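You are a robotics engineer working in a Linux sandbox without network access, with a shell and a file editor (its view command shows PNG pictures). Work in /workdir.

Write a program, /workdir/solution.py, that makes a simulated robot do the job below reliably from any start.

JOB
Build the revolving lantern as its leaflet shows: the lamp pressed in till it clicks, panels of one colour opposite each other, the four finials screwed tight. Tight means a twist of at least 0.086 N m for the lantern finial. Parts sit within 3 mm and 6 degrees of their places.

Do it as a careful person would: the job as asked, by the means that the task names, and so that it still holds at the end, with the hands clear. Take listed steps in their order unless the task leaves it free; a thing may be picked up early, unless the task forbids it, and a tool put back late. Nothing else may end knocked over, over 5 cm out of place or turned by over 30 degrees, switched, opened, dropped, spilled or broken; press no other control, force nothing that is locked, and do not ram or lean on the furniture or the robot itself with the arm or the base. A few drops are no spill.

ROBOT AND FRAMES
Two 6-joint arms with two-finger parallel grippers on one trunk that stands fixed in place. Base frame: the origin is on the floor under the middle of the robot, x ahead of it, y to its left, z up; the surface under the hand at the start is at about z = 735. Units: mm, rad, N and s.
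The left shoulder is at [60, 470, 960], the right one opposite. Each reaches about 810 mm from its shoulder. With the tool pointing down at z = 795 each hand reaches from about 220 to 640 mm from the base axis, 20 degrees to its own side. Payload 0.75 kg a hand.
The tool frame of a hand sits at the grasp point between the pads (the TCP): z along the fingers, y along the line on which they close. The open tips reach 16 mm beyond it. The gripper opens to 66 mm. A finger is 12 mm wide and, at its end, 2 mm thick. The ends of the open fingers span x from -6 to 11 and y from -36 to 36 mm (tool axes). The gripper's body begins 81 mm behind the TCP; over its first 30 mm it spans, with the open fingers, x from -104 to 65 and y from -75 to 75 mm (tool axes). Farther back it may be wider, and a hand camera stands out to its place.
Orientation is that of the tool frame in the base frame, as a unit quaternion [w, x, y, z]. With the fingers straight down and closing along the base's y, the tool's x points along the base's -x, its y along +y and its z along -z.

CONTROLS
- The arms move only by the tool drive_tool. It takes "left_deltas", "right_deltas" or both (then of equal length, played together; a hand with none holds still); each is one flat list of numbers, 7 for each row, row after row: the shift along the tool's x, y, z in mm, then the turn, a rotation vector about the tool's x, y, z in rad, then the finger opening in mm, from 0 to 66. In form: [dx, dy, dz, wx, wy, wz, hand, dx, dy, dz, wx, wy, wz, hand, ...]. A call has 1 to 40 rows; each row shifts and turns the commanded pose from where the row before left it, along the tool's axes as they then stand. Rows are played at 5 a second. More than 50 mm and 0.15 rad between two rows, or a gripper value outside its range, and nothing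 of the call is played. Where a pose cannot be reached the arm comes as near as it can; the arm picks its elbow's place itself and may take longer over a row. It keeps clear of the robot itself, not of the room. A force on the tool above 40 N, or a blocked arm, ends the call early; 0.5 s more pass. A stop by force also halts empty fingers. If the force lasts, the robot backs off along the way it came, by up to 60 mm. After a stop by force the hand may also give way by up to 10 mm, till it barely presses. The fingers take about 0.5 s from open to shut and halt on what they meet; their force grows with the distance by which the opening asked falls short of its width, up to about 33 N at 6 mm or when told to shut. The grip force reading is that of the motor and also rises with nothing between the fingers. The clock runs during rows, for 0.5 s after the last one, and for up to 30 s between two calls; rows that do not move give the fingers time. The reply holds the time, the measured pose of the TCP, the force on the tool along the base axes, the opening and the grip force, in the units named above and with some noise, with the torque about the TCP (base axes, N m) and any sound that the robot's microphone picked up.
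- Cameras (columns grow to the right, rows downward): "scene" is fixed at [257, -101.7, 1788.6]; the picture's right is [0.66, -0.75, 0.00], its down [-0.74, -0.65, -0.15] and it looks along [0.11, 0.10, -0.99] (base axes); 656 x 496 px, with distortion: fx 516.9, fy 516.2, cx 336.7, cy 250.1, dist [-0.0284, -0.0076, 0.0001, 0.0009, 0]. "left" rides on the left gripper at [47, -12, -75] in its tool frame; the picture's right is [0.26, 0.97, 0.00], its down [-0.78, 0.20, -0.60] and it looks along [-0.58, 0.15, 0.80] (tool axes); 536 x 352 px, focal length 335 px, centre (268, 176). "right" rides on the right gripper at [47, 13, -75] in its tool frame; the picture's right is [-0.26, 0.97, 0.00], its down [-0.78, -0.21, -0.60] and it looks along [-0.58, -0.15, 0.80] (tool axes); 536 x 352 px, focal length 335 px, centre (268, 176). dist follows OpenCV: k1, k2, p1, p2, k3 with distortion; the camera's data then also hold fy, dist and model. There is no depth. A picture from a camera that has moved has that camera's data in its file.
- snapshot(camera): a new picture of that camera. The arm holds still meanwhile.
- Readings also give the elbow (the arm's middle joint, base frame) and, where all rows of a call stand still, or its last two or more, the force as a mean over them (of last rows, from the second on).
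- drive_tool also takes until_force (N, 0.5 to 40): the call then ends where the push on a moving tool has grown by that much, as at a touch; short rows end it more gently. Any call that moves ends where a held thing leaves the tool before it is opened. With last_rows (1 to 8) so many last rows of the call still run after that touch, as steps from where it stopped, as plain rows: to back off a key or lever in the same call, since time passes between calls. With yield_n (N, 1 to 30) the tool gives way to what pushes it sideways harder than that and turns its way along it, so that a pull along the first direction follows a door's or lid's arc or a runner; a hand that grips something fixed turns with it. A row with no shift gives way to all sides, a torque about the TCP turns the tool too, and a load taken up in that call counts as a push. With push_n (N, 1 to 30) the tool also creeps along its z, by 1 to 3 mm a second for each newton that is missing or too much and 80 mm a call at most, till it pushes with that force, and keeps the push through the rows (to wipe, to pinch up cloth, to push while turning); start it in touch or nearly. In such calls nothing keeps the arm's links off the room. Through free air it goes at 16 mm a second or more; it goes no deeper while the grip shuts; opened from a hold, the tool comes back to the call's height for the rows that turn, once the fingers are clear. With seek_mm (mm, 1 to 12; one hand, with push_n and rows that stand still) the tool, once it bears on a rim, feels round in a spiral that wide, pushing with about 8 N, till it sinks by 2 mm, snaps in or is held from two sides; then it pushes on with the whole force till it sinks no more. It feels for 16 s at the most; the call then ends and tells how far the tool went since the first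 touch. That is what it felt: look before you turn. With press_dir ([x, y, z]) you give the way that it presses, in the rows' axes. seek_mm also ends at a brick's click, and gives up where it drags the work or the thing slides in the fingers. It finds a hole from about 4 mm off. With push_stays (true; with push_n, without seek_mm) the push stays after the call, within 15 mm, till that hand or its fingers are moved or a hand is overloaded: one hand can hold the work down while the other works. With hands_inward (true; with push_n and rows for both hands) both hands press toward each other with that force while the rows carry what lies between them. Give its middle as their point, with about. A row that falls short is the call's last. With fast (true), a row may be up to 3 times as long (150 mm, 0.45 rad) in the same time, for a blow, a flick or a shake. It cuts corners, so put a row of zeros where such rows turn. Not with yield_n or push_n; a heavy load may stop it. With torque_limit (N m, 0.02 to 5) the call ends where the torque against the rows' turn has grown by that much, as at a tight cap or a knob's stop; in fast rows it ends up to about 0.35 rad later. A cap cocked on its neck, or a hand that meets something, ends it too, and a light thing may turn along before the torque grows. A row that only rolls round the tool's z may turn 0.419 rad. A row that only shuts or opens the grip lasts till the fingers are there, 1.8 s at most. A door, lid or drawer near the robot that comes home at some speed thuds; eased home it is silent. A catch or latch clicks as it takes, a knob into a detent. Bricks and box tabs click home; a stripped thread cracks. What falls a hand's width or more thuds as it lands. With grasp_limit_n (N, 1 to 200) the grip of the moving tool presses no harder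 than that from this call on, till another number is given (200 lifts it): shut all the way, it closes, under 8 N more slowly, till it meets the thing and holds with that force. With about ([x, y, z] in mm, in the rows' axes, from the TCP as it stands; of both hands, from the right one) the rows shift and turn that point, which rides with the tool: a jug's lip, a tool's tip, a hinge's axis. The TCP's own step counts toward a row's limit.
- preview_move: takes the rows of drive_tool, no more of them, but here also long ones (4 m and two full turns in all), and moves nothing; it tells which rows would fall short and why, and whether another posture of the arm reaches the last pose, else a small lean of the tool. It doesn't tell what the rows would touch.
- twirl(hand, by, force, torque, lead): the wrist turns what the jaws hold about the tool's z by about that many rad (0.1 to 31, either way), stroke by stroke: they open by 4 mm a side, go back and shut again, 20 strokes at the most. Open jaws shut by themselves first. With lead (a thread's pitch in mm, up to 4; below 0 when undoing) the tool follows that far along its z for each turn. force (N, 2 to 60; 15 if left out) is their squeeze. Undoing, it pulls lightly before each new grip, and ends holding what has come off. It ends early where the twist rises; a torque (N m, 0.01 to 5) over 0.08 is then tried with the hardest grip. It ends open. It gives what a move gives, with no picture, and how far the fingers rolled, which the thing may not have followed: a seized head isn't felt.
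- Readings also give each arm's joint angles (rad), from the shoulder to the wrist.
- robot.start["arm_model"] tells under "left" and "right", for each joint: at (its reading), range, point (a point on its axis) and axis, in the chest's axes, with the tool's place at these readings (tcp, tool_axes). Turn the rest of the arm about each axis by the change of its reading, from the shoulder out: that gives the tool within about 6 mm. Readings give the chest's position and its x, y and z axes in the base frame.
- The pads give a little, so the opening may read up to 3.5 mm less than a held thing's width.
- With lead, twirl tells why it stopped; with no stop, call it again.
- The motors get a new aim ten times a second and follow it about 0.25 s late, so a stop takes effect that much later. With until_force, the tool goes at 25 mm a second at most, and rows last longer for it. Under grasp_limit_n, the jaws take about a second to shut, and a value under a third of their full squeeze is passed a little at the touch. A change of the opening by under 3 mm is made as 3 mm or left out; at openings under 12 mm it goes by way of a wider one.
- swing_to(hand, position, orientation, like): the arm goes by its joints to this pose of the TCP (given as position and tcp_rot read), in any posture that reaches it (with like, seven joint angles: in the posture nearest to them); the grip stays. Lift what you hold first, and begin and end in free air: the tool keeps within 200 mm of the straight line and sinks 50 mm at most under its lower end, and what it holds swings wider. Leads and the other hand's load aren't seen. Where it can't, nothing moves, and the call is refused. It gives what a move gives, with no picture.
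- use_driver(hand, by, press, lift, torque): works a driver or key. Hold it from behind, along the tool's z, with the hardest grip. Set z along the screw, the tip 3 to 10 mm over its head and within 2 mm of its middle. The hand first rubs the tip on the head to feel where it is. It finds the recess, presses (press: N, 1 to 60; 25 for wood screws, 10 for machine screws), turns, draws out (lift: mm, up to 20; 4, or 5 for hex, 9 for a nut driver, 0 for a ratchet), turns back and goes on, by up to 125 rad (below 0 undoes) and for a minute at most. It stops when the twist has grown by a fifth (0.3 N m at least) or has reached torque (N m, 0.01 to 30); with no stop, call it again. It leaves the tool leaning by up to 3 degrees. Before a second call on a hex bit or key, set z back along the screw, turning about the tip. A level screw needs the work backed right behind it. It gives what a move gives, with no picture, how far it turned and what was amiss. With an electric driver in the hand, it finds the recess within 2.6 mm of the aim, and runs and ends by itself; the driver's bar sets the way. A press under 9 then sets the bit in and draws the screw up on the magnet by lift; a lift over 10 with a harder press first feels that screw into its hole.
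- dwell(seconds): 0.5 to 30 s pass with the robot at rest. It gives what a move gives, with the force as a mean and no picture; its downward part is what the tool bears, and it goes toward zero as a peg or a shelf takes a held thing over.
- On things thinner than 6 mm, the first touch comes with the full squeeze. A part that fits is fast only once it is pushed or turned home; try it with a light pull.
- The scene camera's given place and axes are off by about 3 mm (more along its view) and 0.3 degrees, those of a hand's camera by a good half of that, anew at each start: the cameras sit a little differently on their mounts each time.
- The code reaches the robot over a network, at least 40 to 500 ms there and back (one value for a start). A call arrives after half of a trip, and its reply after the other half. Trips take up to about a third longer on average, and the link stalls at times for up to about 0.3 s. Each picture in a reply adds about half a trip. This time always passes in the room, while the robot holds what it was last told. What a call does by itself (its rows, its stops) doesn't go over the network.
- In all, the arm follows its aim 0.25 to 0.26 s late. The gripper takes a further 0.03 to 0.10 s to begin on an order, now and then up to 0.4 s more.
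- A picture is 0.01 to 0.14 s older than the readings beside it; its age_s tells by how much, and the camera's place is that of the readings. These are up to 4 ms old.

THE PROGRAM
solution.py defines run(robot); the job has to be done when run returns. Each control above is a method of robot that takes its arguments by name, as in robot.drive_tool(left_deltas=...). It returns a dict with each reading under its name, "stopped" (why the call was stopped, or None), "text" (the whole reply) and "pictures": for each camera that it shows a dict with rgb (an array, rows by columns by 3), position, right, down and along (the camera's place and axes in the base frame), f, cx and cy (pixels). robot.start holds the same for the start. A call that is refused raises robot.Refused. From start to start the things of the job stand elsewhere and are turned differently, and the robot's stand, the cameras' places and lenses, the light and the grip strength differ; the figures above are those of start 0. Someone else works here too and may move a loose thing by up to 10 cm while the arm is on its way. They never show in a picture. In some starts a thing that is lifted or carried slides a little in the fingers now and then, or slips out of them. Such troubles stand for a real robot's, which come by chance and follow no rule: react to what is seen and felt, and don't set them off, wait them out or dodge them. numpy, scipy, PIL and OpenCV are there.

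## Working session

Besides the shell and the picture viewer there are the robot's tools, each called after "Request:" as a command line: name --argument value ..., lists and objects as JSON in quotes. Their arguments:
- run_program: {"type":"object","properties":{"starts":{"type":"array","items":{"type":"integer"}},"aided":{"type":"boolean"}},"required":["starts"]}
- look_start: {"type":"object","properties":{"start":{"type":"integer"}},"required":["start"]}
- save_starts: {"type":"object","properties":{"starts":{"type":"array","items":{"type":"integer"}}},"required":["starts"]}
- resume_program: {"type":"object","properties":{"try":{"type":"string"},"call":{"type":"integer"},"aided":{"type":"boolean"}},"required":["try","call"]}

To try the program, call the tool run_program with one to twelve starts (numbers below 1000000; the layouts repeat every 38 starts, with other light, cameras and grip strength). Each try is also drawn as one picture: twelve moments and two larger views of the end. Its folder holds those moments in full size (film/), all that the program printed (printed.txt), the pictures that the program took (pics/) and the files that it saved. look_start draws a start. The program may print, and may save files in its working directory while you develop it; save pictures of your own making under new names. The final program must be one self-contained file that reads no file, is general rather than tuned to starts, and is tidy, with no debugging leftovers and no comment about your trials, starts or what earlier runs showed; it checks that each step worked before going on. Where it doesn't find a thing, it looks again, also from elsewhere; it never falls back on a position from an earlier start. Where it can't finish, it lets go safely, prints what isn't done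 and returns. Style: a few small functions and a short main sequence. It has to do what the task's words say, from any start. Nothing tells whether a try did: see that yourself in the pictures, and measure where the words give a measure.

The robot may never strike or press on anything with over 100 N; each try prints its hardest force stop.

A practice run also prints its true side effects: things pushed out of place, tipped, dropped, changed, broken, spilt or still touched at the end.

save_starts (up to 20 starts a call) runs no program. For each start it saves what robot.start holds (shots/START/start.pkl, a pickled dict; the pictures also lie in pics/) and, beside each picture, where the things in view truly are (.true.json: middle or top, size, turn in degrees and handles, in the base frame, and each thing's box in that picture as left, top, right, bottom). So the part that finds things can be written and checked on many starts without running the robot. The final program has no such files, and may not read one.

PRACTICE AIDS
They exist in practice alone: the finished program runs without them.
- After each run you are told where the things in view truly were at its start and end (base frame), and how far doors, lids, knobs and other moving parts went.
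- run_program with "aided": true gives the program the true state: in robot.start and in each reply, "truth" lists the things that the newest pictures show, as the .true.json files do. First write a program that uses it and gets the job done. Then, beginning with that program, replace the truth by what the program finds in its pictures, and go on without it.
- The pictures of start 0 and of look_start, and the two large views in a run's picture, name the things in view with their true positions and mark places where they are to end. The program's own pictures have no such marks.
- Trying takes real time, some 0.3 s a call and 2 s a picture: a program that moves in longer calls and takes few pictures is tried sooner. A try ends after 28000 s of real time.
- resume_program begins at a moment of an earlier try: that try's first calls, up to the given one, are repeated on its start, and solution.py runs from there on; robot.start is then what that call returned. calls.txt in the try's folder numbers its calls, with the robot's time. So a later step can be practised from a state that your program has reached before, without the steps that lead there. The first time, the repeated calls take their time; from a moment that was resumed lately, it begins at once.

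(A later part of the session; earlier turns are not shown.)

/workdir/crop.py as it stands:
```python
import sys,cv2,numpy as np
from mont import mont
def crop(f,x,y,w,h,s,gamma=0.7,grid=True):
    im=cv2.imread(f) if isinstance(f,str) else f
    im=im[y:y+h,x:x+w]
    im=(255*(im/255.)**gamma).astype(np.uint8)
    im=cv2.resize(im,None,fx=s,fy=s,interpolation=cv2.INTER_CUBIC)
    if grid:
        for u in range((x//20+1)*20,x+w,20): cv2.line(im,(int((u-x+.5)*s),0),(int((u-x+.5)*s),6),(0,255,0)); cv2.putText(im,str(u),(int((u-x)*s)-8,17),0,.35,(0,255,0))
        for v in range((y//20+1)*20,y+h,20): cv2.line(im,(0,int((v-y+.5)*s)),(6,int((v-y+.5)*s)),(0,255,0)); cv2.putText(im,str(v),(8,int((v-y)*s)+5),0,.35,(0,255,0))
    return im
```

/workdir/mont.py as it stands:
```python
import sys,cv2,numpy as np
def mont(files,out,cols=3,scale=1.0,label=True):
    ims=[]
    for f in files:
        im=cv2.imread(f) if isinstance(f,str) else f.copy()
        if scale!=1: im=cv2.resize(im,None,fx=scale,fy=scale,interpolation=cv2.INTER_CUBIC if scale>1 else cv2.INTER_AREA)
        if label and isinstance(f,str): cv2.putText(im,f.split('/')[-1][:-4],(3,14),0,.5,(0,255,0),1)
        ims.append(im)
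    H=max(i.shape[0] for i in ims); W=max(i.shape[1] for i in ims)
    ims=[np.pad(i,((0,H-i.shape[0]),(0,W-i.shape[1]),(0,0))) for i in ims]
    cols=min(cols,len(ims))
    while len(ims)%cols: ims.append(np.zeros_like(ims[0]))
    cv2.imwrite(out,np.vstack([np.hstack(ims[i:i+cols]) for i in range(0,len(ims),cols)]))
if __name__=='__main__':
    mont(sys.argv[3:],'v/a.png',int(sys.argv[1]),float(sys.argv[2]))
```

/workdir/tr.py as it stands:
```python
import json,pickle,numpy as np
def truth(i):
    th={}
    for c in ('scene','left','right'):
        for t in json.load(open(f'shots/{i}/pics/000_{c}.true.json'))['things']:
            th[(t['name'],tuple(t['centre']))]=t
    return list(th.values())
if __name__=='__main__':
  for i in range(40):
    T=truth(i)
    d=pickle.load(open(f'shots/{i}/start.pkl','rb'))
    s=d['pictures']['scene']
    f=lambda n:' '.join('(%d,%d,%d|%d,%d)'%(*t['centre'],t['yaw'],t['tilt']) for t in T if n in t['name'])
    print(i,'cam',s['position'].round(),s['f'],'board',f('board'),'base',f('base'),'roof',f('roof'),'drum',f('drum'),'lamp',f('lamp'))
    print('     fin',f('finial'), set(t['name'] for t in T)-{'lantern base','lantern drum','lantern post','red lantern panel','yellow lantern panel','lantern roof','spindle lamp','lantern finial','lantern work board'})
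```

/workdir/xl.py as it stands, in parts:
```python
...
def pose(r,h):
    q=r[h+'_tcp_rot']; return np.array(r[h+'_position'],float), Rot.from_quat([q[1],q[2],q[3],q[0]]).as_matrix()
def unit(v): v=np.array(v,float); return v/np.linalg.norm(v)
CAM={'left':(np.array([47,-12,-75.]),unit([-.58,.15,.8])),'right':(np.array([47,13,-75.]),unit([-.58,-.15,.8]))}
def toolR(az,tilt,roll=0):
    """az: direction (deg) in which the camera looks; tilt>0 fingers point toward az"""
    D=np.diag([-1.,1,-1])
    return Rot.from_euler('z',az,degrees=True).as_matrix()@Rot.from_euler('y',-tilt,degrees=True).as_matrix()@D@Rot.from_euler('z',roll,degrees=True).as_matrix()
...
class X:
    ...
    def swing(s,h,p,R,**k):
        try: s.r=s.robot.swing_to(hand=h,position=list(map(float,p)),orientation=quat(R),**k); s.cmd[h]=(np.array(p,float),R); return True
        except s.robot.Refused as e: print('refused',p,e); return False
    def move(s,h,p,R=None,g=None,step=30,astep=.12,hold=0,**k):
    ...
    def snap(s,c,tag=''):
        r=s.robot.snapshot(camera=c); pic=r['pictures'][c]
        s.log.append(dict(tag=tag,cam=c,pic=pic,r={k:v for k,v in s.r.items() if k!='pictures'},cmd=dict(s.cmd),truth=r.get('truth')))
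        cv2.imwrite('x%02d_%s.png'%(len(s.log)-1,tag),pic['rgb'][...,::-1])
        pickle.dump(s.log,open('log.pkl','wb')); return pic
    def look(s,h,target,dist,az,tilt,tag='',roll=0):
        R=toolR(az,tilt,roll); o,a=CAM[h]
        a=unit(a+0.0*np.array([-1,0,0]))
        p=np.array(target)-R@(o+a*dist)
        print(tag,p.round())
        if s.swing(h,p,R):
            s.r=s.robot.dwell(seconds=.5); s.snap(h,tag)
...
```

View /workdir/v/a.png

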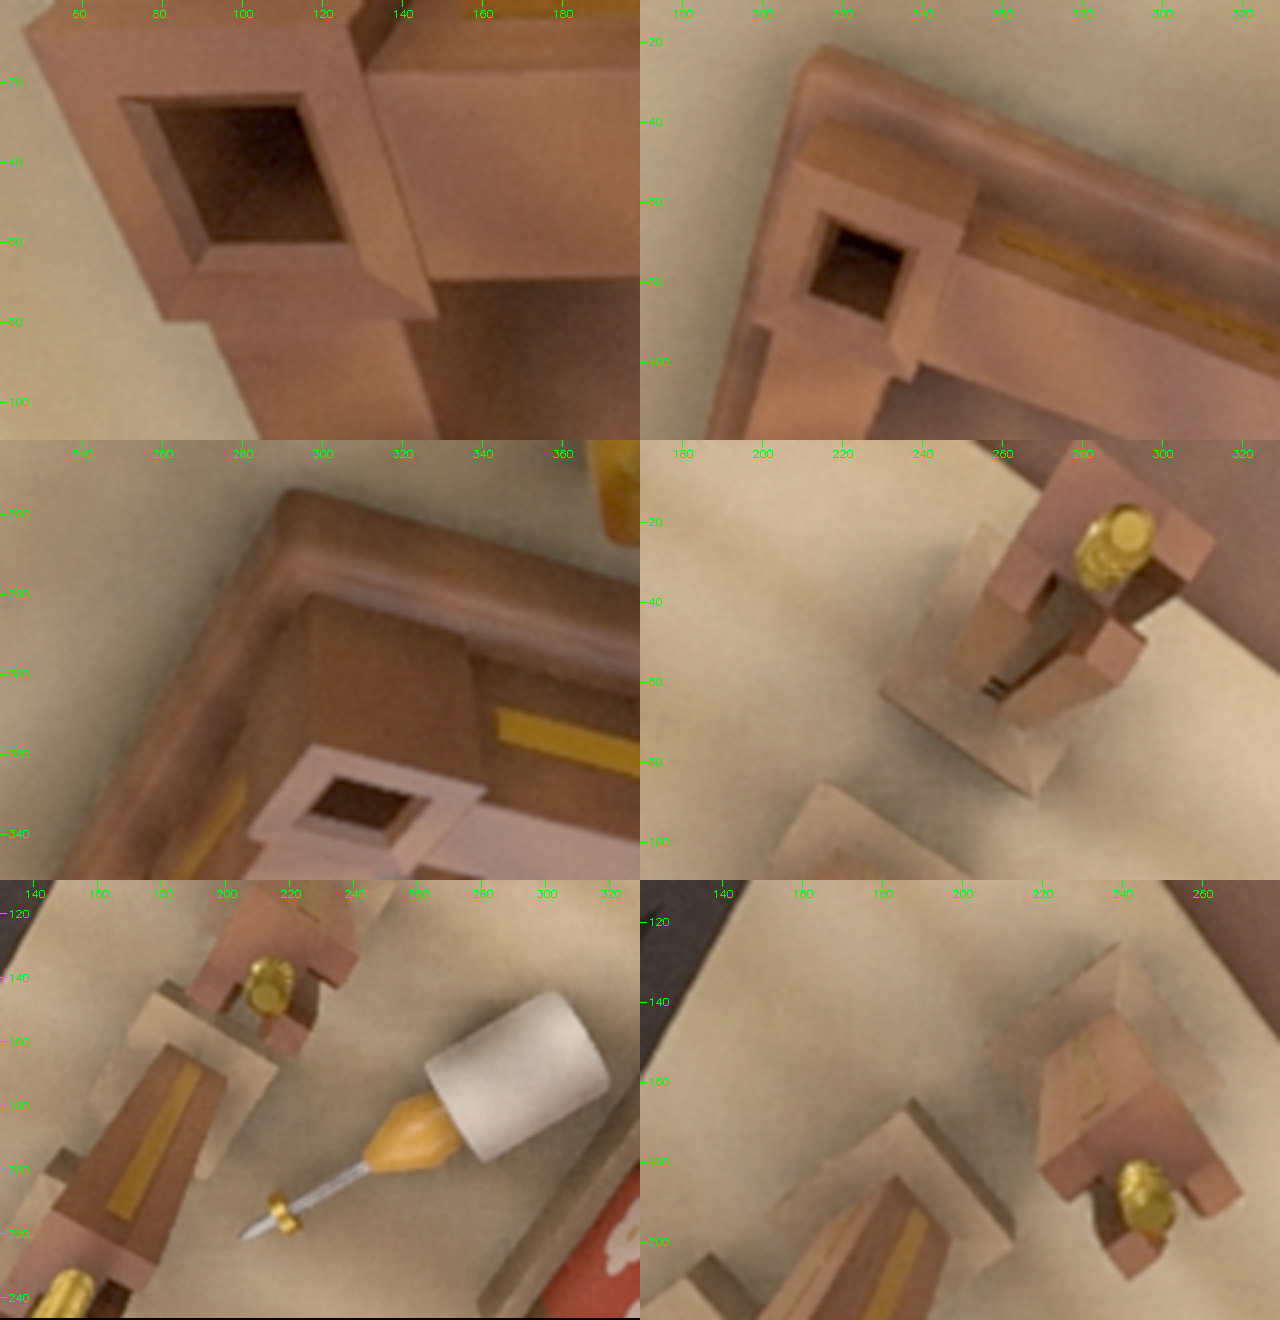

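```bash
cd /workdir
python3 - <<'E'
import pickle,numpy as np
from xl import *
np.set_printoptions(precision=3,suppress=True,linewidth=150)
def fk(m,q):
    R=np.eye(3);t=np.zeros(3)
    for a,p,ax,qq in zip(m['at'],m['point'],m['axis'],q):
        if not np.any(ax): continue
        Q=Rot.from_rotvec(unit(ax)*(qq-a)).as_matrix(); p=np.array(p)
        t=t+R@(p-Q@p); R=R@Q
    return R@m['tcp']+t+[0,0,959.9], R@np.array(m['tool_axes']).T
for i in range(0,40,4):
    d=pickle.load(open(f'shots/{i}/start.pkl','rb'))
    o=[]
    for h in ('left','right'):
        p,R=pose(d,h); c=d['pictures'][h]
        o.append(f"{R.T@(c['position']-p)} {R.T@c['along']} {c['f']} {c['cx']} {c['cy']} {c.get('dist')}")
    print(i,*o,d['chest position'],d['arm_model']['left']['point'][1])
d=pickle.load(open(f'shots/0/start.pkl','rb'))
for l in pickle.load(open('runs/005_start0/log.pkl','rb'))[::2]:
    h=l['cam']
    if h=='scene': continue
    p,R=fk(d['arm_model'][h],l['r'][h+'_joint angles']); p1,R1=pose(l['r'],h)
    print(p-p1,Rot.from_matrix(R@R1.T).as_rotvec(),p1-l['cmd'][h][0], l['r'][h+'_joint angles'])
m=d['arm_model']['left']; P=np.array(m['point']); print(np.linalg.norm(np.diff(np.vstack([P,m['tcp']]),axis=0),axis=1))
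print(fk(m,np.zeros(7)), fk(d['arm_model']['right'],np.zeros(7)))
E
```

```text
0 [ 46.699 -12.221 -76.24 ] [-0.577  0.152  0.802] 334.9 268.0 176.0 None [ 46.626  13.314 -75.595] [-0.577 -0.154  0.802] 334.9 268.0 176.0 None [-0.0, -0.0, 959.9] [60.0, 470.0, 0.0]
4 [ 46.289 -12.372 -76.057] [-0.577  0.152  0.803] 334.9 268.0 176.0 None [ 47.081  12.617 -75.485] [-0.578 -0.153  0.802] 334.9 268.0 176.0 None [0.2, -0.1, 960.0] [60.0, 470.0, 0.0]
8 [ 47.574 -11.689 -75.952] [-0.578  0.153  0.802] 334.9 268.0 176.0 None [ 47.704  13.066 -75.461] [-0.578 -0.151  0.802] 334.9 268.0 176.0 None [0.1, -0.1, 959.8] [60.0, 470.0, 0.0]
12 [ 46.712 -12.815 -75.894] [-0.578  0.153  0.802] 334.9 268.0 176.0 None [ 46.587  13.064 -75.634] [-0.579 -0.154  0.801] 334.9 268.0 176.0 None [0.1, -0.1, 959.9] [60.0, 470.0, 0.0]
16 [ 47.515 -12.417 -75.976] [-0.576  0.152  0.803] 334.9 268.0 176.0 None [ 47.953  13.085 -75.103] [-0.577 -0.155  0.802] 334.9 268.0 176.0 None [0.0, -0.0, 960.0] [60.0, 470.0, 0.0]
20 [ 47.332 -11.723 -76.14 ] [-0.576  0.153  0.803] 334.9 268.0 176.0 None [ 47.937  12.579 -75.746] [-0.578 -0.152  0.802] 334.9 268.0 176.0 None [-0.0, 0.0, 959.9] [60.0, 470.0, 0.0]
24 [ 47.66  -12.52  -75.869] [-0.577  0.151  0.803] 334.9 268.0 176.0 None [ 47.506  12.226 -75.559] [-0.577 -0.153  0.802] 334.9 268.0 176.0 None [-0.3, -0.1, 960.0] [60.0, 470.0, 0.0]
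28 [ 47.944 -12.273 -76.141] [-0.578  0.154  0.801] 334.9 268.0 176.0 None [ 48.03   12.523 -75.564] [-0.578 -0.151  0.802] 334.9 268.0 176.0 None [-0.1, 0.1, 959.8] [60.0, 470.0, 0.0]
32 [ 46.694 -12.425 -75.943] [-0.577  0.154  0.802] 334.9 268.0 176.0 None [ 46.707  12.702 -75.882] [-0.577 -0.151  0.803] 334.9 268.0 176.0 None [-0.1, 0.2, 960.1] [60.0, 470.0, 0.0]
36 [ 48.07  -12.62  -76.123] [-0.576  0.154  0.803] 334.9 268.0 176.0 None [ 47.791  11.867 -75.835] [-0.577 -0.153  0.802] 334.9 268.0 176.0 None [0.2, 0.1, 960.0] [60.0, 470.0, 0.0]
[0.53  0.013 0.144] [ 0. -0. -0.] [-2.642 -0.162 -4.688] [0.867, 0.606, 0.0, 1.403, -0.002, 1.143, 0.033]
[0.053 0.173 0.439] [ 0.001 -0.001 -0.001] [ 6.089 -6.105 -9.527] [0.883, 0.686, 0.0, 1.463, -0.086, 0.843, 0.422]
[-0.265 -0.262 -0.277] [-0.001 -0.    -0.   ] [ -5.653   0.252 -12.651] [0.403, 0.559, 0.0, 1.847, -0.012, 0.415, 0.023]
[-0.023 -0.242  0.06 ] [-0.001  0.001 -0.001] [-0.692 -2.314 -4.619] [0.841, 0.052, 0.0, 2.677, 1.489, -0.058, -1.353]
[-0.375 -0.236 -0.184] [-0.001  0.001 -0.   ] [-5.482 -1.514 -5.557] [0.74, 0.494, 0.0, 1.899, -0.005, 0.764, -1.354]
[-0.383 -0.005 -0.291] [ 0.001 -0.    -0.002] [-0.025  2.3   -7.759] [0.822, 0.065, 0.0, 2.032, -0.002, 1.07, -0.04]
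[-0.154  0.023 -0.217] [-0.001  0.     0.001] [ 0.473  2.418 -4.72 ] [1.101, -0.291, 0.0, 2.489, -0.176, 0.642, 0.44]
[ 0.215 -0.367  0.261] [-0.001  0.001  0.   ] [ -2.284   2.273 -12.97 ] [0.754, 0.41, 0.0, 1.651, -0.003, 1.11, -0.04]
[ 48.      0.    305.889 200.026  99.965 104.725  95.019]
(array([ 119.491,  469.924, 1759.671]), array([[ 1.   ,  0.001, -0.001],
       [-0.001,  1.   , -0.   ],
       [ 0.001,  0.   ,  1.   ]])) (array([ 119.487, -470.039, 1759.615]), array([[ 1.   , -0.001, -0.001],
       [ 0.001,  1.   , -0.   ],
       [ 0.001,  0.   ,  1.   ]]))
```

```bash
cd /workdir; mkdir -p src; cat > src/a_geom.py <<'E'
import itertools

import cv2
import numpy as np
from scipy.spatial import ConvexHull
from scipy.spatial.transform import Rotation

UP = np.array([0.0, 0.0, 1.0])


# ---------------------------------------------------------------- poses (4 x 4, mm)

def unit(v):
    v = np.asarray(v, float)
    return v / (np.linalg.norm(v, axis=-1, keepdims=True) + 1e-12)


def pose(position=(0, 0, 0), rotation=np.eye(3)):
    T = np.eye(4)
    T[:3, :3], T[:3, 3] = rotation, position
    return T


def shift(x=0.0, y=0.0, z=0.0):
    return pose((x, y, z))


def turn(axis, degrees):
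    i = "xyz".index(axis)
    j, k = (i + 1) % 3, (i + 2) % 3
    T = np.eye(4)
    T[j, j] = T[k, k] = np.cos(np.radians(degrees))
    T[k, j] = np.sin(np.radians(degrees))
    T[j, k] = -T[k, j]
    return T


def inv(T):
    return pose(-T[:3, :3].T @ T[:3, 3], T[:3, :3].T)


def apply(T, points):
    return np.asarray(points, float) @ T[:3, :3].T + T[:3, 3]


def nudged(T, step):
    """T shifted by step[:3] and turned about its own origin by step[3:], along the outer axes."""
    return pose(T[:3, 3] + step[:3], cv2.Rodrigues(np.array(step[3:], float))[0] @ T[:3, :3])


def gap(A, B):
    """The step that nudges A to B."""
    return np.r_[B[:3, 3] - A[:3, 3], Rotation.from_matrix(B[:3, :3] @ A[:3, :3].T).as_rotvec()]


def heading(v):
    return np.degrees(np.arctan2(v[1], v[0]))


def wrap(degrees, period=360.0):
    return (degrees + period / 2) % period - period / 2


def angle(a, b):
    return np.degrees(np.arccos(np.clip(unit(a) @ unit(b), -1, 1)))
E
cat > src/b_shape.py <<'E'


# ---------------------------------------------------------------- shapes

def box(x, y, z):
    """Corners of a box; each side is a (from, to) pair or a half width."""
    return np.array(list(itertools.product(*[s if np.ndim(s) else (-s, s) for s in (x, y, z)])), float)


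def circle(r, z, n=24):
    a = np.arange(n) * 2 * np.pi / n
    return np.c_[r * np.cos(a), r * np.sin(a), np.full(n, float(z))]


def lathe(*profile, n=24):
    return np.vstack([circle(r, z, n) for r, z in profile])


def square(half, z):
    return box(half, half, (z, z))[[0, 2, 6, 4]]


def fourfold(*point_sets):
    return [apply(turn("z", a), p) for p in point_sets for a in (0, 90, 180, 270)]


class Shape:
    """Convex solids and closed lines drawn on them, with sample points on all their edges."""

    def __init__(self, solids, lines=(), spacing=2.0):
        hulls = [ConvexHull(s) for s in solids]
        faces = [np.unique(h.equations.round(5), axis=0) for h in hulls]
        self.solids = [s[h.vertices] for s, h in zip(solids, hulls)]
        self.planes = np.vstack(faces)
        self.first = np.cumsum([0] + [len(f) for f in faces[:-1]])
        edges = [e for h in hulls for e in self.hull_edges(h)]
        edges += [(a, b, UP, UP) for line in lines for a, b in zip(line, np.roll(line, 1, 0))]
        rows = []
        for a, b, n1, n2 in edges:
            n = max(1, round(np.linalg.norm(b - a) / spacing))
            rows += [(a + (b - a) * (i + 0.5) / n, unit(b - a), n1, n2) for i in range(n)]
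        points, along, n1, n2 = np.array(rows).transpose(1, 0, 2)
        bend = (n1 * n2).sum(1)
        filled = sum(self.depth(points + 0.1 * d) < 0 for d in (n1 - n2, n2 - n1, n1 + n2))
        keep = (bend > 0.5) | (filled % 2 == 0)
        self.points, self.along, self.n1, self.n2 = points[keep], along[keep], n1[keep], n2[keep]
        self.smooth = ((bend > 0.8) & (bend < 0.99999))[keep]

    @staticmethod
    def hull_edges(hull):
        for i, (corners, others) in enumerate(zip(hull.simplices, hull.neighbors)):
            for k, j in enumerate(others):
                n1, n2 = hull.equations[i, :3], hull.equations[j, :3]
                if i < j and n1 @ n2 < 0.9999:
                    yield (*hull.points[np.delete(corners, k)], n1, n2)

    def depth(self, points):
        """About how far each point lies outside the shape; below 0 inside it."""
        d = points @ self.planes[:, :3].T + self.planes[:, 3]
        return np.maximum.reduceat(d, self.first, axis=1).min(1)

    def hides(self, points, eye):
        """Which of the points the shape hides from the eye."""
        ray = eye - points
        outside = points @ self.planes[:, :3].T + self.planes[:, 3] + 0.05
        rate = ray @ self.planes[:, :3].T + 1e-9
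        at = -outside / rate
        enter = np.maximum.reduceat(np.where(rate < 0, at, 0), self.first, axis=1)
        leave = np.minimum.reduceat(np.where(rate > 0, at, 1), self.first, axis=1)
        return (np.maximum(enter, 0) < np.minimum(leave, 1)).any(1)

    def outline(self, eye):
        """Indices of the edge samples that show from the eye."""
        ray = eye - self.points
        grazed = (ray * self.n1).sum(1) * (ray * self.n2).sum(1) < 0
        index = np.flatnonzero(~self.smooth | grazed)
        return index[~self.hides(self.points[index], eye)]
E
cat > dev.py <<'E'
import sys,pickle,glob,json,time
for f in sorted(glob.glob('/workdir/src/[ab]_*.py')): exec(compile(open(f).read(),f,'exec'))
np.set_printoptions(precision=2,suppress=True,linewidth=170)
from mont import mont
from crop import crop
def camT(pic): return pose(pic['position'],Rotation.from_matrix(np.c_[pic['right'],pic['down'],pic['along']]).as_matrix())
def proj(pic,P): return P[:,:2]/P[:,2:]*pic['f']+[pic['cx']-.5,pic['cy']-.5]
def vis(shape,T,pic):
    i=shape.outline(inv(T)[:3,3]); P=apply(T,shape.points[i]); ok=P[:,2]>10; i=i[ok];P=P[ok]
    uv=proj(pic,P); t=unit(proj(pic,P+.1*shape.along[i]@T[:3,:3].T)-uv); n=np.c_[-t[:,1],t[:,0]]
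    H,W=pic['rgb'].shape[:2]; ok=(uv>2).all(1)&(uv<[W-3,H-3]).all(1)
    return i[ok],P[ok],uv[ok],n[ok]
def draw(pic,items,s=2,gamma=.7,roi=None):
    im=(255*(pic['rgb'][...,::-1]/255.)**gamma).astype(np.uint8); im=cv2.resize(im,None,fx=s,fy=s,interpolation=cv2.INTER_CUBIC)
    for sh,T in items:
        for u in vis(sh,T,pic)[2]:
            x,y=np.round((u+.5)*s-.5).astype(int); im[y:y+1+(s>2),x:x+1+(s>2)]=(0,255,0)
    if roi: x,y,w,h=[int(a*s) for a in roi]; im=im[y:y+h,x:x+w]
    return im
def pnp(pic,P,uv,T0):
    from scipy.optimize import least_squares
    r=least_squares(lambda x:(proj(pic,apply(nudged(T0,x),P))-uv).ravel(),np.zeros(6),x_scale=[1,1,1,.01,.01,.01]); return nudged(T0,r.x),np.abs(r.fun).max()
def prep(pic):
    if 'f32' not in pic:
        pic['f32']=cv2.GaussianBlur(np.sqrt(pic['rgb'].astype(np.float32)*255),(0,0),.6)
        g=pic['rgb'].astype(np.float32); g=cv2.GaussianBlur(g,(0,0),1.2)
        dark=((g.max(2)<75)&(g.max(2)-g.min(2)<.33*g.max(2)+2)).astype(np.uint8)
        dark=cv2.morphologyEx(dark,cv2.MORPH_OPEN,np.ones((5,5),np.uint8))
        pic['mask']=cv2.dilate(dark,np.ones((11,11),np.uint8))>0
def match(pic,uv,n,R):
    prep(pic); s=np.arange(-R-1,R+1.01,.5); t=np.c_[n[:,1],-n[:,0]]
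    pr=0
    for k in (-1,0,1):
        q=(uv[:,None]+k*t[:,None]+s[None,:,None]*n[:,None]).astype(np.float32)
        pr=pr+cv2.remap(pic['f32'],q[...,0],q[...,1],cv2.INTER_LINEAR,borderMode=cv2.BORDER_REPLICATE)/3
    g=np.linalg.norm(pr[:,2:]-pr[:,:-2],axis=2); s=s[1:-1]
    pk=(g[:,1:-1]>=g[:,2:])&(g[:,1:-1]>g[:,:-2])
    sc=np.where(pk,np.minimum(g[:,1:-1],25)*np.exp(-.5*(s[1:-1]/(R*.6))**2),0); j=sc.argmax(1)+1; k=np.arange(len(j))
    a,b,c=g[k,j-1],g[k,j],g[k,j+1]; d=s[j]+.25*(a-c)/np.minimum(a-2*b+c,-1e-6)
    w=np.clip((b-3)/10,0,1)*(sc.max(1)>0)*~pic['mask'][uv[:,1].astype(int),uv[:,0].astype(int)]
    return np.where(w>0,d,0),w
def jac(pic,P,n,T):
    g=np.c_[n[:,0],n[:,1],-(n*P[:,:2]).sum(1)/P[:,2]]*pic['f']/P[:,2:]
    return np.c_[g,np.cross(P-T[:3,3],g)],g
def fitgeo(build,par,pics,Ts,free,Rs=(6,4,3,3,2,2,1.5,1.5),prior=1e-2):
    from scipy.spatial import cKDTree
    par=dict(par);Ts=list(Ts)
    for R in Rs:
        sh=build(**par); D=[]
        for k in free:
            s2=build(**{**par,k:par[k]+.05}); j=cKDTree(np.c_[s2.points,3*abs(s2.along)]).query(np.c_[sh.points,3*abs(sh.along)])[1]
            d=s2.points[j]-sh.points; d-=sh.along*(d*sh.along).sum(1)[:,None]; d[np.linalg.norm(d,axis=1)>.2]=0; D.append(d/.05)
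        nf=len(free); N=nf+6*len(pics); A=np.diag([prior*30]*nf+[prior*.01]*3*0+([1e-3]*3+[10]*3)*len(pics)); b=np.zeros(N); rms=[]
        for m,(pic,T) in enumerate(zip(pics,Ts)):
            i,P,uv,n=vis(sh,T,pic); d,w=match(pic,uv,n,R); w=w/(1+(d/(R*.4))**2)
            J6,g=jac(pic,P,n,T); J=np.zeros((len(i),N)); J[:,nf+6*m:nf+6*m+6]=J6
            for k in range(nf): J[:,k]=(D[k][i]@T[:3,:3].T*g).sum(1)
            A+=J.T@(J*w[:,None]); b+=J.T@(w*d); rms.append(np.sqrt((w*d*d).sum()/w.sum()))
        x=np.linalg.solve(A,b)
        for k in range(nf): par[free[k]]+=x[k]
        Ts=[nudged(T,x[nf+6*m:nf+6*m+6]) for m,T in enumerate(Ts)]
    print('rms',np.array(rms)); sd=np.sqrt(np.diag(np.linalg.inv(A)))
    print({k:(round(float(par[k]),2),round(float(sd[i]),2)) for i,k in enumerate(free)})
    return par,Ts
def load(run): return pickle.load(open(glob.glob(f'/workdir/runs/{run:03d}_*/log.pkl')[0],'rb'))
E
cat > g1.py <<'E'
from dev import *
L=load(5)
def base(S=48,B=10,wi=41,wo=55,wz=30.5,fz=8,ro=19,ri=14.5,rz=18,h=6,h2=5,pz=8,H=31):
    c=shift(S,S)
    return Shape([box(65,65,(0,pz)),lathe((ro,pz),(ro,rz),n=32)]+fourfold(box((S-B,S+B),(S-B,S+B),(pz,H)),box((wi,wo),S-B,(pz,wz))),
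       [circle(ri,rz,32)]+fourfold(apply(c,square(h,H))))
T=shift(438,-57,744)@turn('z',11)
pics=[l['pic'] for l in L[:3]]
clicks=[[(225,77),(180,222),(324,268)],[(223,21),(176,197),(334,263)],[(100,42),(181,246),(394,246),(495,37)]]
ring=[(285,179),(287,147),(289,153)]
Ts=[]
for pic,cl,r in zip(pics,clicks,ring):
    T0=inv(camT(pic))@T
    P=np.array([[-48,-48,31],[48,-48,31],[48,48,31],[-48,48,31]])[:len(cl)]
    print(proj(pic,apply(T0,P)).round().tolist())
    T1,e=pnp(pic,np.vstack([P,[0,0,18]]),np.array(cl+[r]),T0); print(e); Ts.append(T1)
par=dict(S=48,B=10,wi=41,wo=55,wz=30.5,ro=19,ri=14.5,rz=18,h=6,pz=8)
par,Ts=fitgeo(base,par,pics,Ts,[])
par,Ts=fitgeo(base,par,pics,Ts,[k for k in par if k!='S'])
for pic,T1 in zip(pics,Ts): g=gap(camT(pic),T@inv(T1)); print(g[:3],np.degrees(g[3:]))
mont([draw(p,[(base(**par),T1)],2,roi=(100,0,400,300)) for p,T1 in zip(pics,Ts)],'v/a.png',2)
E
python3 g1.py
```

```text
[[210.0, 90.0], [167.0, 229.0], [308.0, 267.0]]
1.6333223524071059
[[208.0, 21.0], [153.0, 194.0], [308.0, 258.0]]
0.23824347484293185
[[145.0, 94.0], [184.0, 264.0], [374.0, 264.0], [465.0, 105.0]]
3.541594907019771
rms [0.55 0.49 0.54]
{}
rms [0.32 0.35 0.33]
{'B': (9.37, 0.03), 'wi': (41.35, 0.03), 'wo': (54.7, 0.04), 'wz': (30.62, 0.06), 'ro': (18.4, 0.04), 'ri': (13.84, 0.06), 'rz': (20.29, 0.09), 'h': (5.44, 0.05), 'pz': (9.08, 0.19)}
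[ 2.79  6.59 -6.68] [-3.12 -2.6  -1.1 ]
[-3.89  5.5  -8.42] [-3.91 -3.6  -3.22]
[12.9  17.41 -5.16] [-2.47 -2.   -4.96]
```

View /workdir/v/a.png

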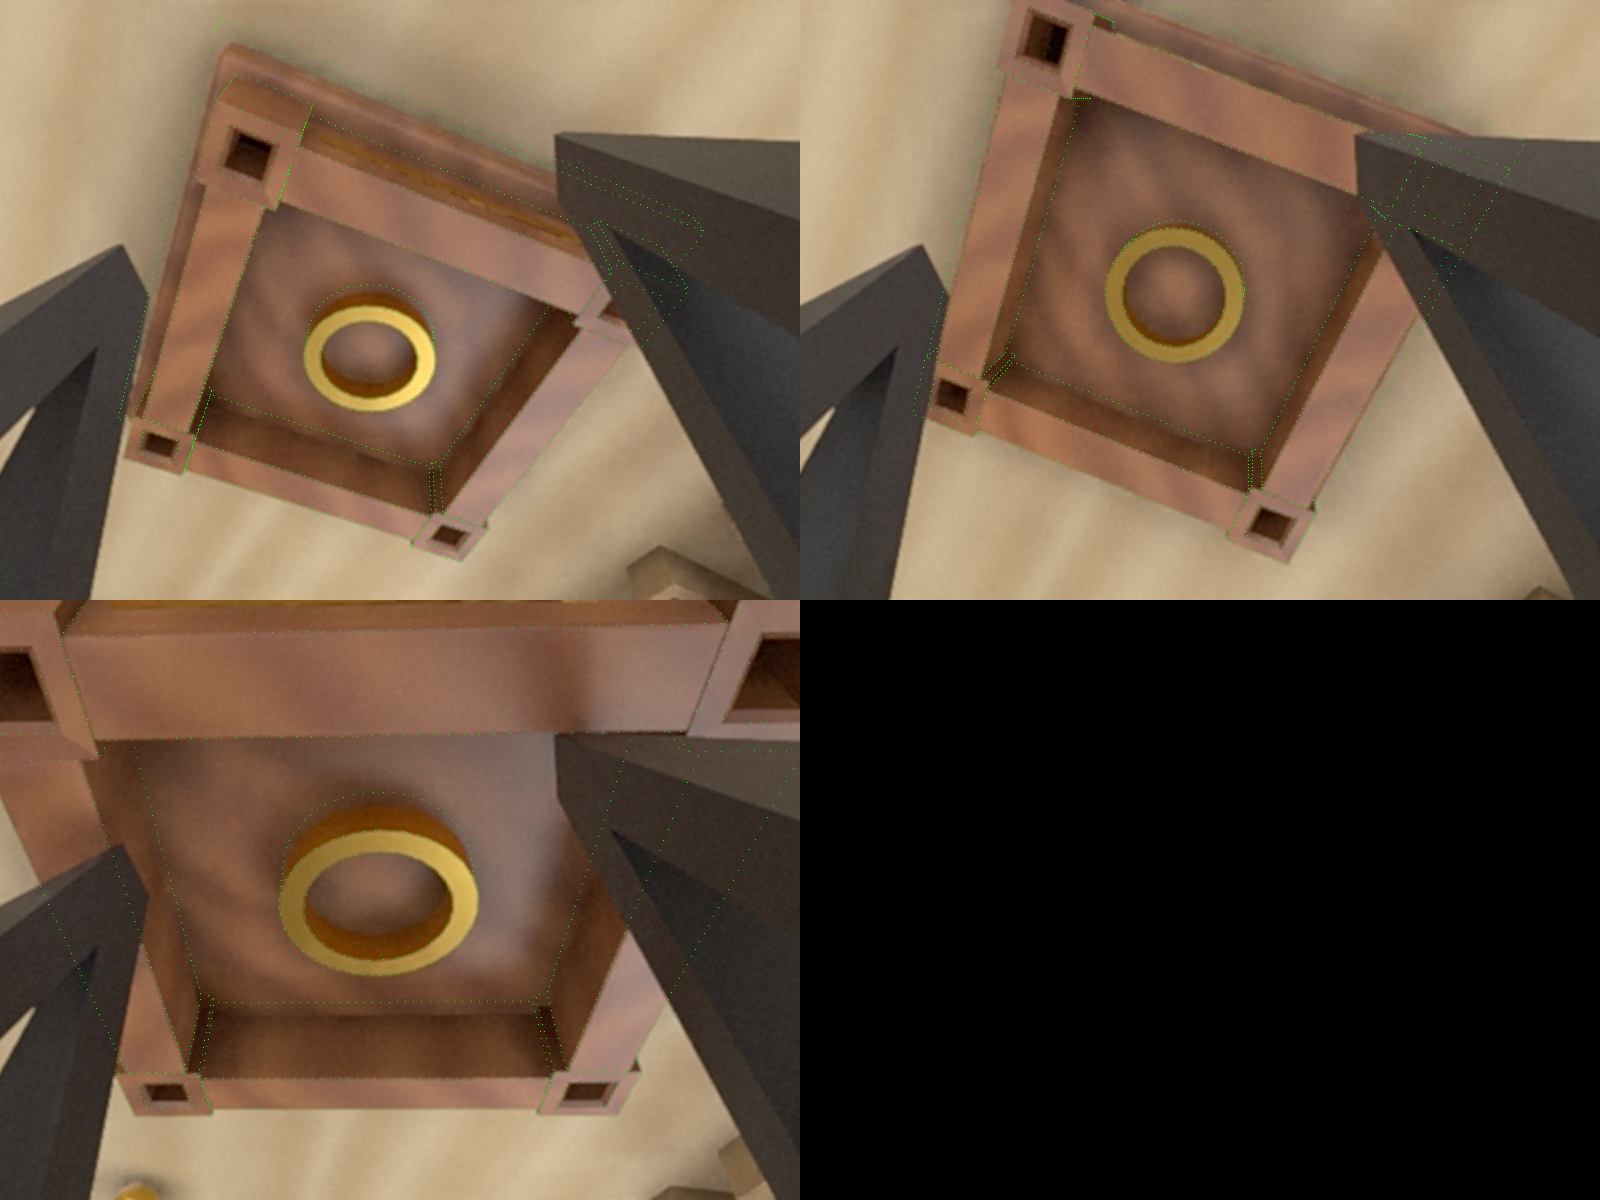

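```bash
cd /workdir; cat > src/c_kin.py <<'E'


# ---------------------------------------------------------------- the arms' geometry

SHOULDER = {"left": np.array([60.0, 470.0, 960.0]), "right": np.array([60.0, -470.0, 960.0])}
SIGN = {"left": np.array([-1, 1, 1, -1, 1, -1]), "right": np.ones(6)}
UPPER_ARM, FOREARM, HAND = np.array([60.0, 0.0, 300.0]), 300.0, 199.7
LOWEST = np.array([-3.0, -1.75, 0.33, -3.0, -1.78, -2.98])
HIGHEST = np.array([3.0, 1.18, 3.0, 3.0, 2.14, 2.98])


def links(side, q):
    """The frames of the six joints, then that of the tool."""
    steps = [SHOULDER[side], (0, 0, 0), UPPER_ARM, (0, 0, FOREARM), (0, 0, 0), (0, 0, 0)]
    frames, T = [], np.eye(4)
    for step, axis, a in zip(steps, "zyyzyz", np.degrees(q)):
        T = T @ pose(step) @ turn(axis, a)
        frames.append(T)
    return frames + [T @ shift(z=HAND)]


def tool_at(side, q):
    return links(side, q)[-1]


def jacobian(side, q):
    frames = links(side, q)
    axes = np.array([T[:3, i] for T, i in zip(frames, (2, 1, 1, 2, 1, 2))])
    arms = frames[-1][:3, 3] - np.array([T[:3, 3] for T in frames[:-1]])
    return np.vstack([np.cross(axes, arms).T, axes.T])


def joints_for(side, T, near=None):
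    """Joint angles for a tool pose, in the wrist posture nearest to `near`; None out of reach."""
    w = T[:3, 3] - HAND * T[:3, 2] - SHOULDER[side]
    upper, lean, far = np.linalg.norm(UPPER_ARM), np.arctan2(UPPER_ARM[0], UPPER_ARM[2]), np.linalg.norm(w)
    cosine = (far ** 2 - upper ** 2 - FOREARM ** 2) / (2 * upper * FOREARM)
    if abs(cosine) > 1:
        return None
    bend = np.arccos(cosine)
    waist, elbow = np.arctan2(w[1], w[0]), bend + lean
    shoulder = np.arctan2(np.hypot(w[0], w[1]), w[2]) - np.arcsin(FOREARM * np.sin(bend) / far) - lean
    R = (turn("z", np.degrees(waist)) @ turn("y", np.degrees(shoulder + elbow)))[:3, :3].T @ T[:3, :3]
    options = [np.array([waist, shoulder, elbow, np.arctan2(s * R[1, 2], s * R[0, 2]),
                         s * np.arccos(np.clip(R[2, 2], -1, 1)), np.arctan2(s * R[2, 1], -s * R[2, 0])])
               for s in (1, -1)]
    options.sort(key=lambda q: abs(q[3]) if near is None else np.abs(q - near).sum())
    return next((q for q in options if np.all(q >= LOWEST) and np.all(q <= HIGHEST)), None)
E
sed -i 's/\[ab\]_/[abc]_/' dev.py
cat > solution.py <<'E'
import sys; sys.path.insert(0,'/workdir')
from xl import *
import dev
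def run(robot):
    x=X(robot); rng=np.random.default_rng(1)
    B=np.array([t for t in robot.start['truth'] if 'base' in t['name']][0]['centre'])
    x.swing('left',[250,420,1080],toolR(-20,0))
    for h,n in (('right',26),('left',14)):
        k=0
        while k<n:
            az0=np.degrees(np.arctan2(*(B-dev.SHOULDER[h])[1::-1]))
            R=toolR(az0+rng.uniform(-130,130),rng.uniform(-45,40) if k%2 else rng.uniform(-5,5),rng.uniform(-25,25))
            o,a=CAM[h]; p=B-R@(o+unit(a+[rng.uniform(0,.3),0,0])*rng.uniform(190,380))
            q=dev.joints_for(h,dev.pose(p,R))
            if q is None or p[2]<(850 if p[1]<-80 else 930) or abs(q[4])<.3 or p[0]<200 or p[0]>600 or abs(q[3])>1.6: continue
            p0=x.cmd[h][0]
            if p0[2]<960: x.move(h,[p0[0],p0[1],960])
            if not x.swing(h,[p[0],p[1],max(p[2],960)],R): continue
            x.move(h,p,hold=2); x.snap(h,'cal'); k+=1
        x.move(h,x.cmd[h][0]+[0,0,40])
        x.swing(h,[250,420 if h=='left' else -420,1080],toolR(0,0))
    x.snap('scene','scene')
    for roll in (0,90,180,-90):
        x.swing('left',[400,0,1000],toolR(-90,90,roll))
        if roll==0: x.look('right',[400,60,1000],330,0,54,'grip')
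        else: x.r=robot.dwell(seconds=.5); x.snap('right','grip')
        if roll in (0,90): x.snap('scene','grip')
    for g in (66,40,20,0):
        x.move('right',x.cmd['right'][0],g=g,hold=3); x.snap('right','fing%d'%g)
E
```

```text
(no output)
```

Request:
run_program --starts '[0]' --aided true

```text
start 0: the program ran to its end; ended at 234 s after 171 calls; force stops 0; side effects: none; picture: runs/006_start0/film.png
truly, at the start (base frame, mm): lantern base middle [438.0, -57.0, 759.0], turned 101.0 degrees; lantern drum middle [302.0, -241.0, 775.0], turned -69.0 degrees; lantern post middle [314.0, 205.0, 815.0], turned -88.0 degrees; lantern post middle [316.0, 155.0, 815.0], turned -88.0 degrees; lantern post middle [317.0, 105.0, 815.0], turned -88.0 degrees; lantern post middle [319.0, 55.0, 815.0], turned -88.0 degrees; red lantern panel middle [419.0, 148.0, 795.0], turned -88.0 degrees; yellow lantern panel middle [515.0, 151.0, 795.0], turned -88.0 degrees; red lantern panel middle [467.0, 150.0, 795.0], turned -88.0 degrees; yellow lantern panel middle [563.0, 152.0, 795.0], turned -88.0 degrees; lantern roof middle [555.0, -274.0, 760.0], turned 97.0 degrees; spindle lamp middle [371.0, 122.0, 758.0], turned -115.0 degrees; lantern finial middle [350.0, -174.0, 753.0], turned 50.0 degrees; lantern finial middle [617.0, -156.0, 753.0], turned 111.0 degrees; lantern finial middle [614.0, -111.0, 753.0], turned 147.0 degrees; lantern work board middle [557.0, -33.0, 749.0], turned -88.0 degrees
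truly, at the end (base frame, mm): lantern base middle [438.0, -57.0, 759.0], turned 101.0 degrees; lantern drum middle [302.0, -241.0, 775.0], turned -69.0 degrees; lantern post middle [314.0, 205.0, 815.0], turned -88.0 degrees; lantern post middle [316.0, 155.0, 815.0], turned -88.0 degrees; lantern post middle [317.0, 105.0, 815.0], turned -88.0 degrees; lantern post middle [319.0, 55.0, 815.0], turned -88.0 degrees; red lantern panel middle [419.0, 148.0, 795.0], turned -88.0 degrees; yellow lantern panel middle [515.0, 151.0, 795.0], turned -88.0 degrees; red lantern panel middle [467.0, 150.0, 795.0], turned -88.0 degrees; yellow lantern panel middle [563.0, 152.0, 795.0], turned -88.0 degrees; lantern roof middle [555.0, -274.0, 760.0], turned 97.0 degrees; spindle lamp middle [371.0, 122.0, 758.0], turned -115.0 degrees; lantern finial middle [350.0, -174.0, 753.0], turned 50.0 degrees; lantern finial middle [285.0, -145.0, 753.0], turned 110.0 degrees; lantern finial middle [617.0, -156.0, 753.0], turned 111.0 degrees; lantern finial middle [614.0, -111.0, 753.0], turned 147.0 degrees
refused [np.float64(452.7445102951552), np.float64(-93.10323797657793), 960] it found no way there; nothing moved
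grip [162.  97. 994.]
```

```bash
cd /workdir; python3 mont.py 3 1 runs/006_start0/x*grip.png; ls runs/006_start0/x4*
```

```text
runs/006_start0/x40_scene.png
runs/006_start0/x41_grip.png
runs/006_start0/x42_grip.png
runs/006_start0/x43_grip.png
runs/006_start0/x44_grip.png
runs/006_start0/x45_grip.png
runs/006_start0/x46_grip.png
runs/006_start0/x47_fing66.png
runs/006_start0/x48_fing40.png
runs/006_start0/x49_fing20.png
```

View /workdir/v/a.png

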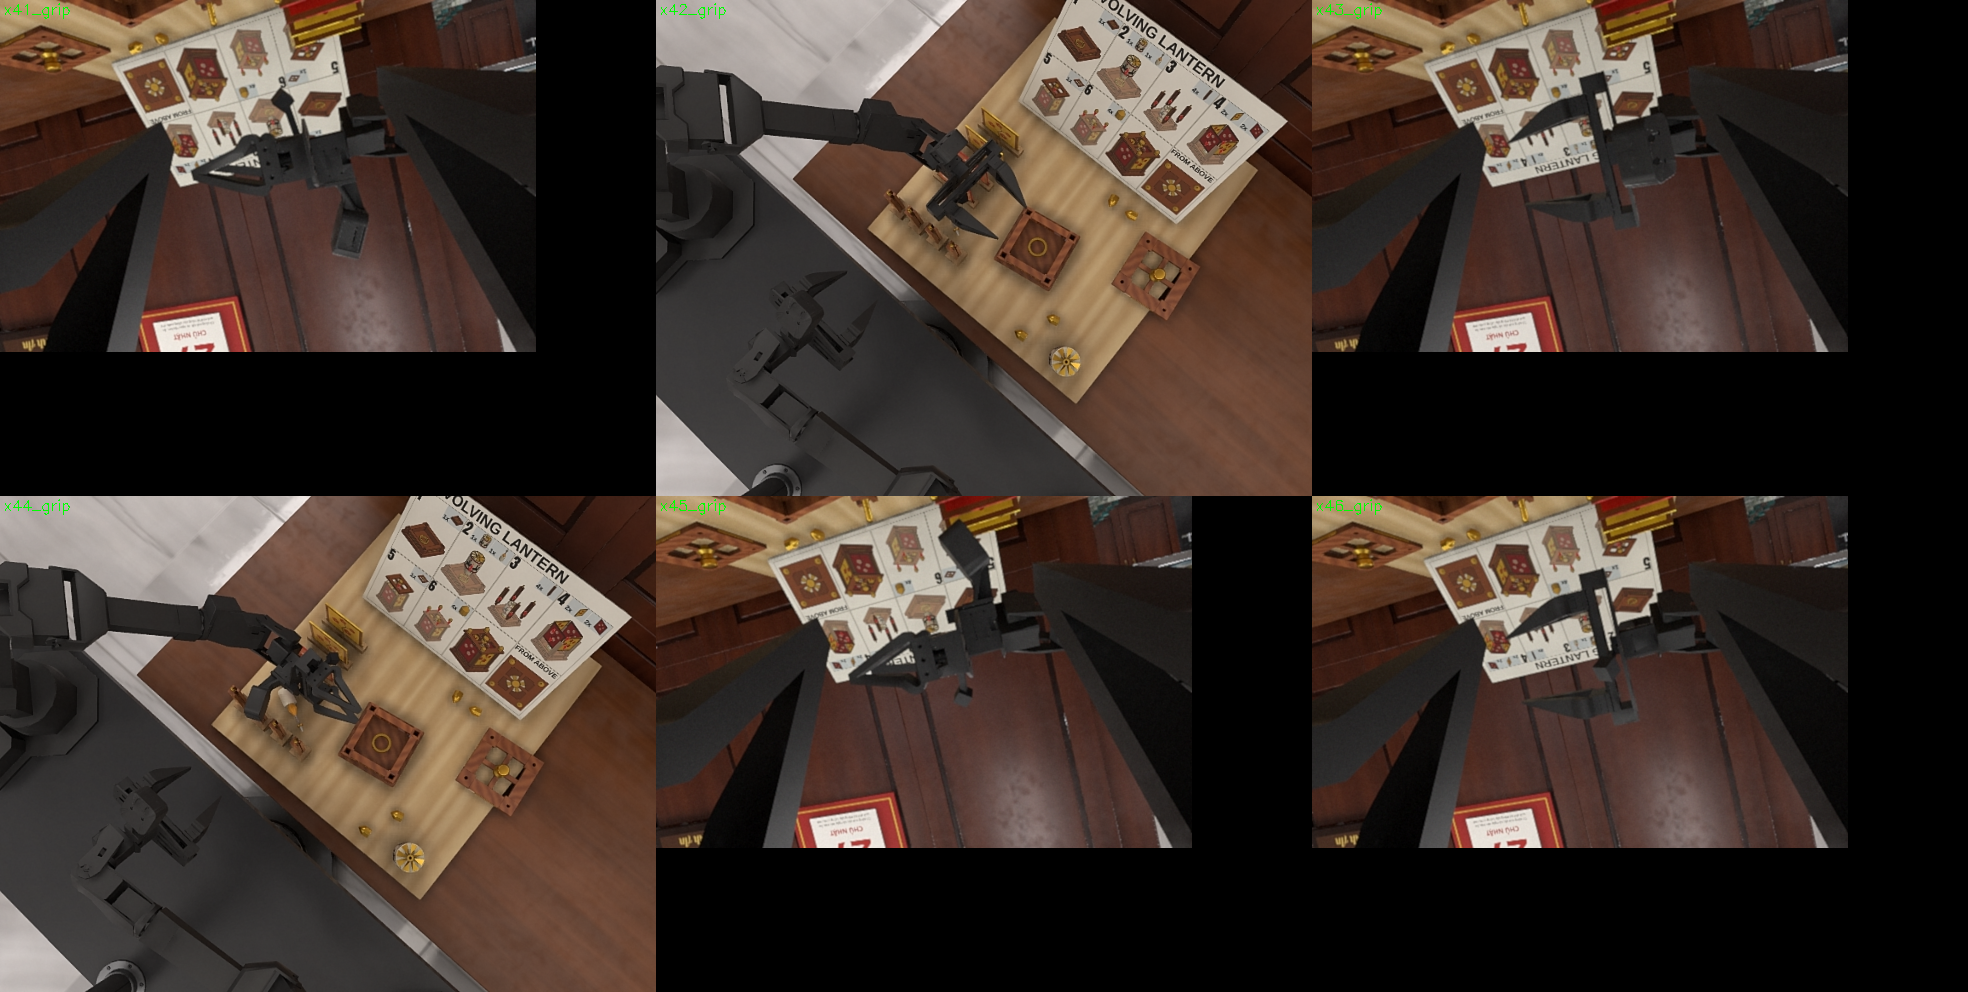

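```bash
cd /workdir; cat > g2.py <<'E'
from dev import *
L=load(6)
def toolT(r,h): q=r[h+'_tcp_rot']; return pose(r[h+'_position'],Rotation.from_quat([*q[1:],q[0]]).as_matrix())
ims=[]
for k,ax,tip,back in ((41,0,(196,176),(330,152)),(43,1,(206,173),(330,152))):
    l=L[k]; pic=l['pic']; T=inv(camT(pic))@toolT(l['r'],'left')
    print(proj(pic,apply(T,[[2,33,16],[2,-33,16],[0,0,-150]])))
    zz,xx=np.meshgrid(np.arange(40,-230,-1/3),np.arange(130,-130,-1/3))
    P=np.zeros(zz.shape+(3,)); P[...,2]=zz; P[...,ax]=xx
    uv=proj(pic,apply(T,P.reshape(-1,3))).reshape(*zz.shape,2).astype(np.float32)
    im=cv2.remap((255*(pic['rgb'][...,::-1]/255.)**.5).astype(np.uint8),uv[...,0],uv[...,1],cv2.INTER_CUBIC)
    for z in range(20,-230,-20): u=(40-z)*3; cv2.line(im,(u,0),(u,8),(0,255,0)); cv2.putText(im,str(z),(u-10,20),0,.4,(0,255,0)); im[::15,u]=(0,255,0)
    for z in range(120,-130,-20): u=(130-z)*3; cv2.putText(im,str(z),(0,u+4),0,.4,(0,255,0)); im[u,::15]=(0,255,0)
    ims.append(im)
mont(ims,'v/a.png',2)
mont([crop(l['pic']['rgb'][...,::-1].copy(),0,0,536,352,1.6,.5) for l in L[47:51]],'v/b.png',2)
print([l['r']['right_grip_width'] for l in L[47:51]])
E
python3 g2.py
```

```text
[[209.31 185.42]
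 [186.5  190.24]
 [365.54 164.32]]
[[204.7  221.28]
 [194.62 157.87]
 [364.82 164.38]]
[66.0, 39.9, 20.1, 0.0]
```

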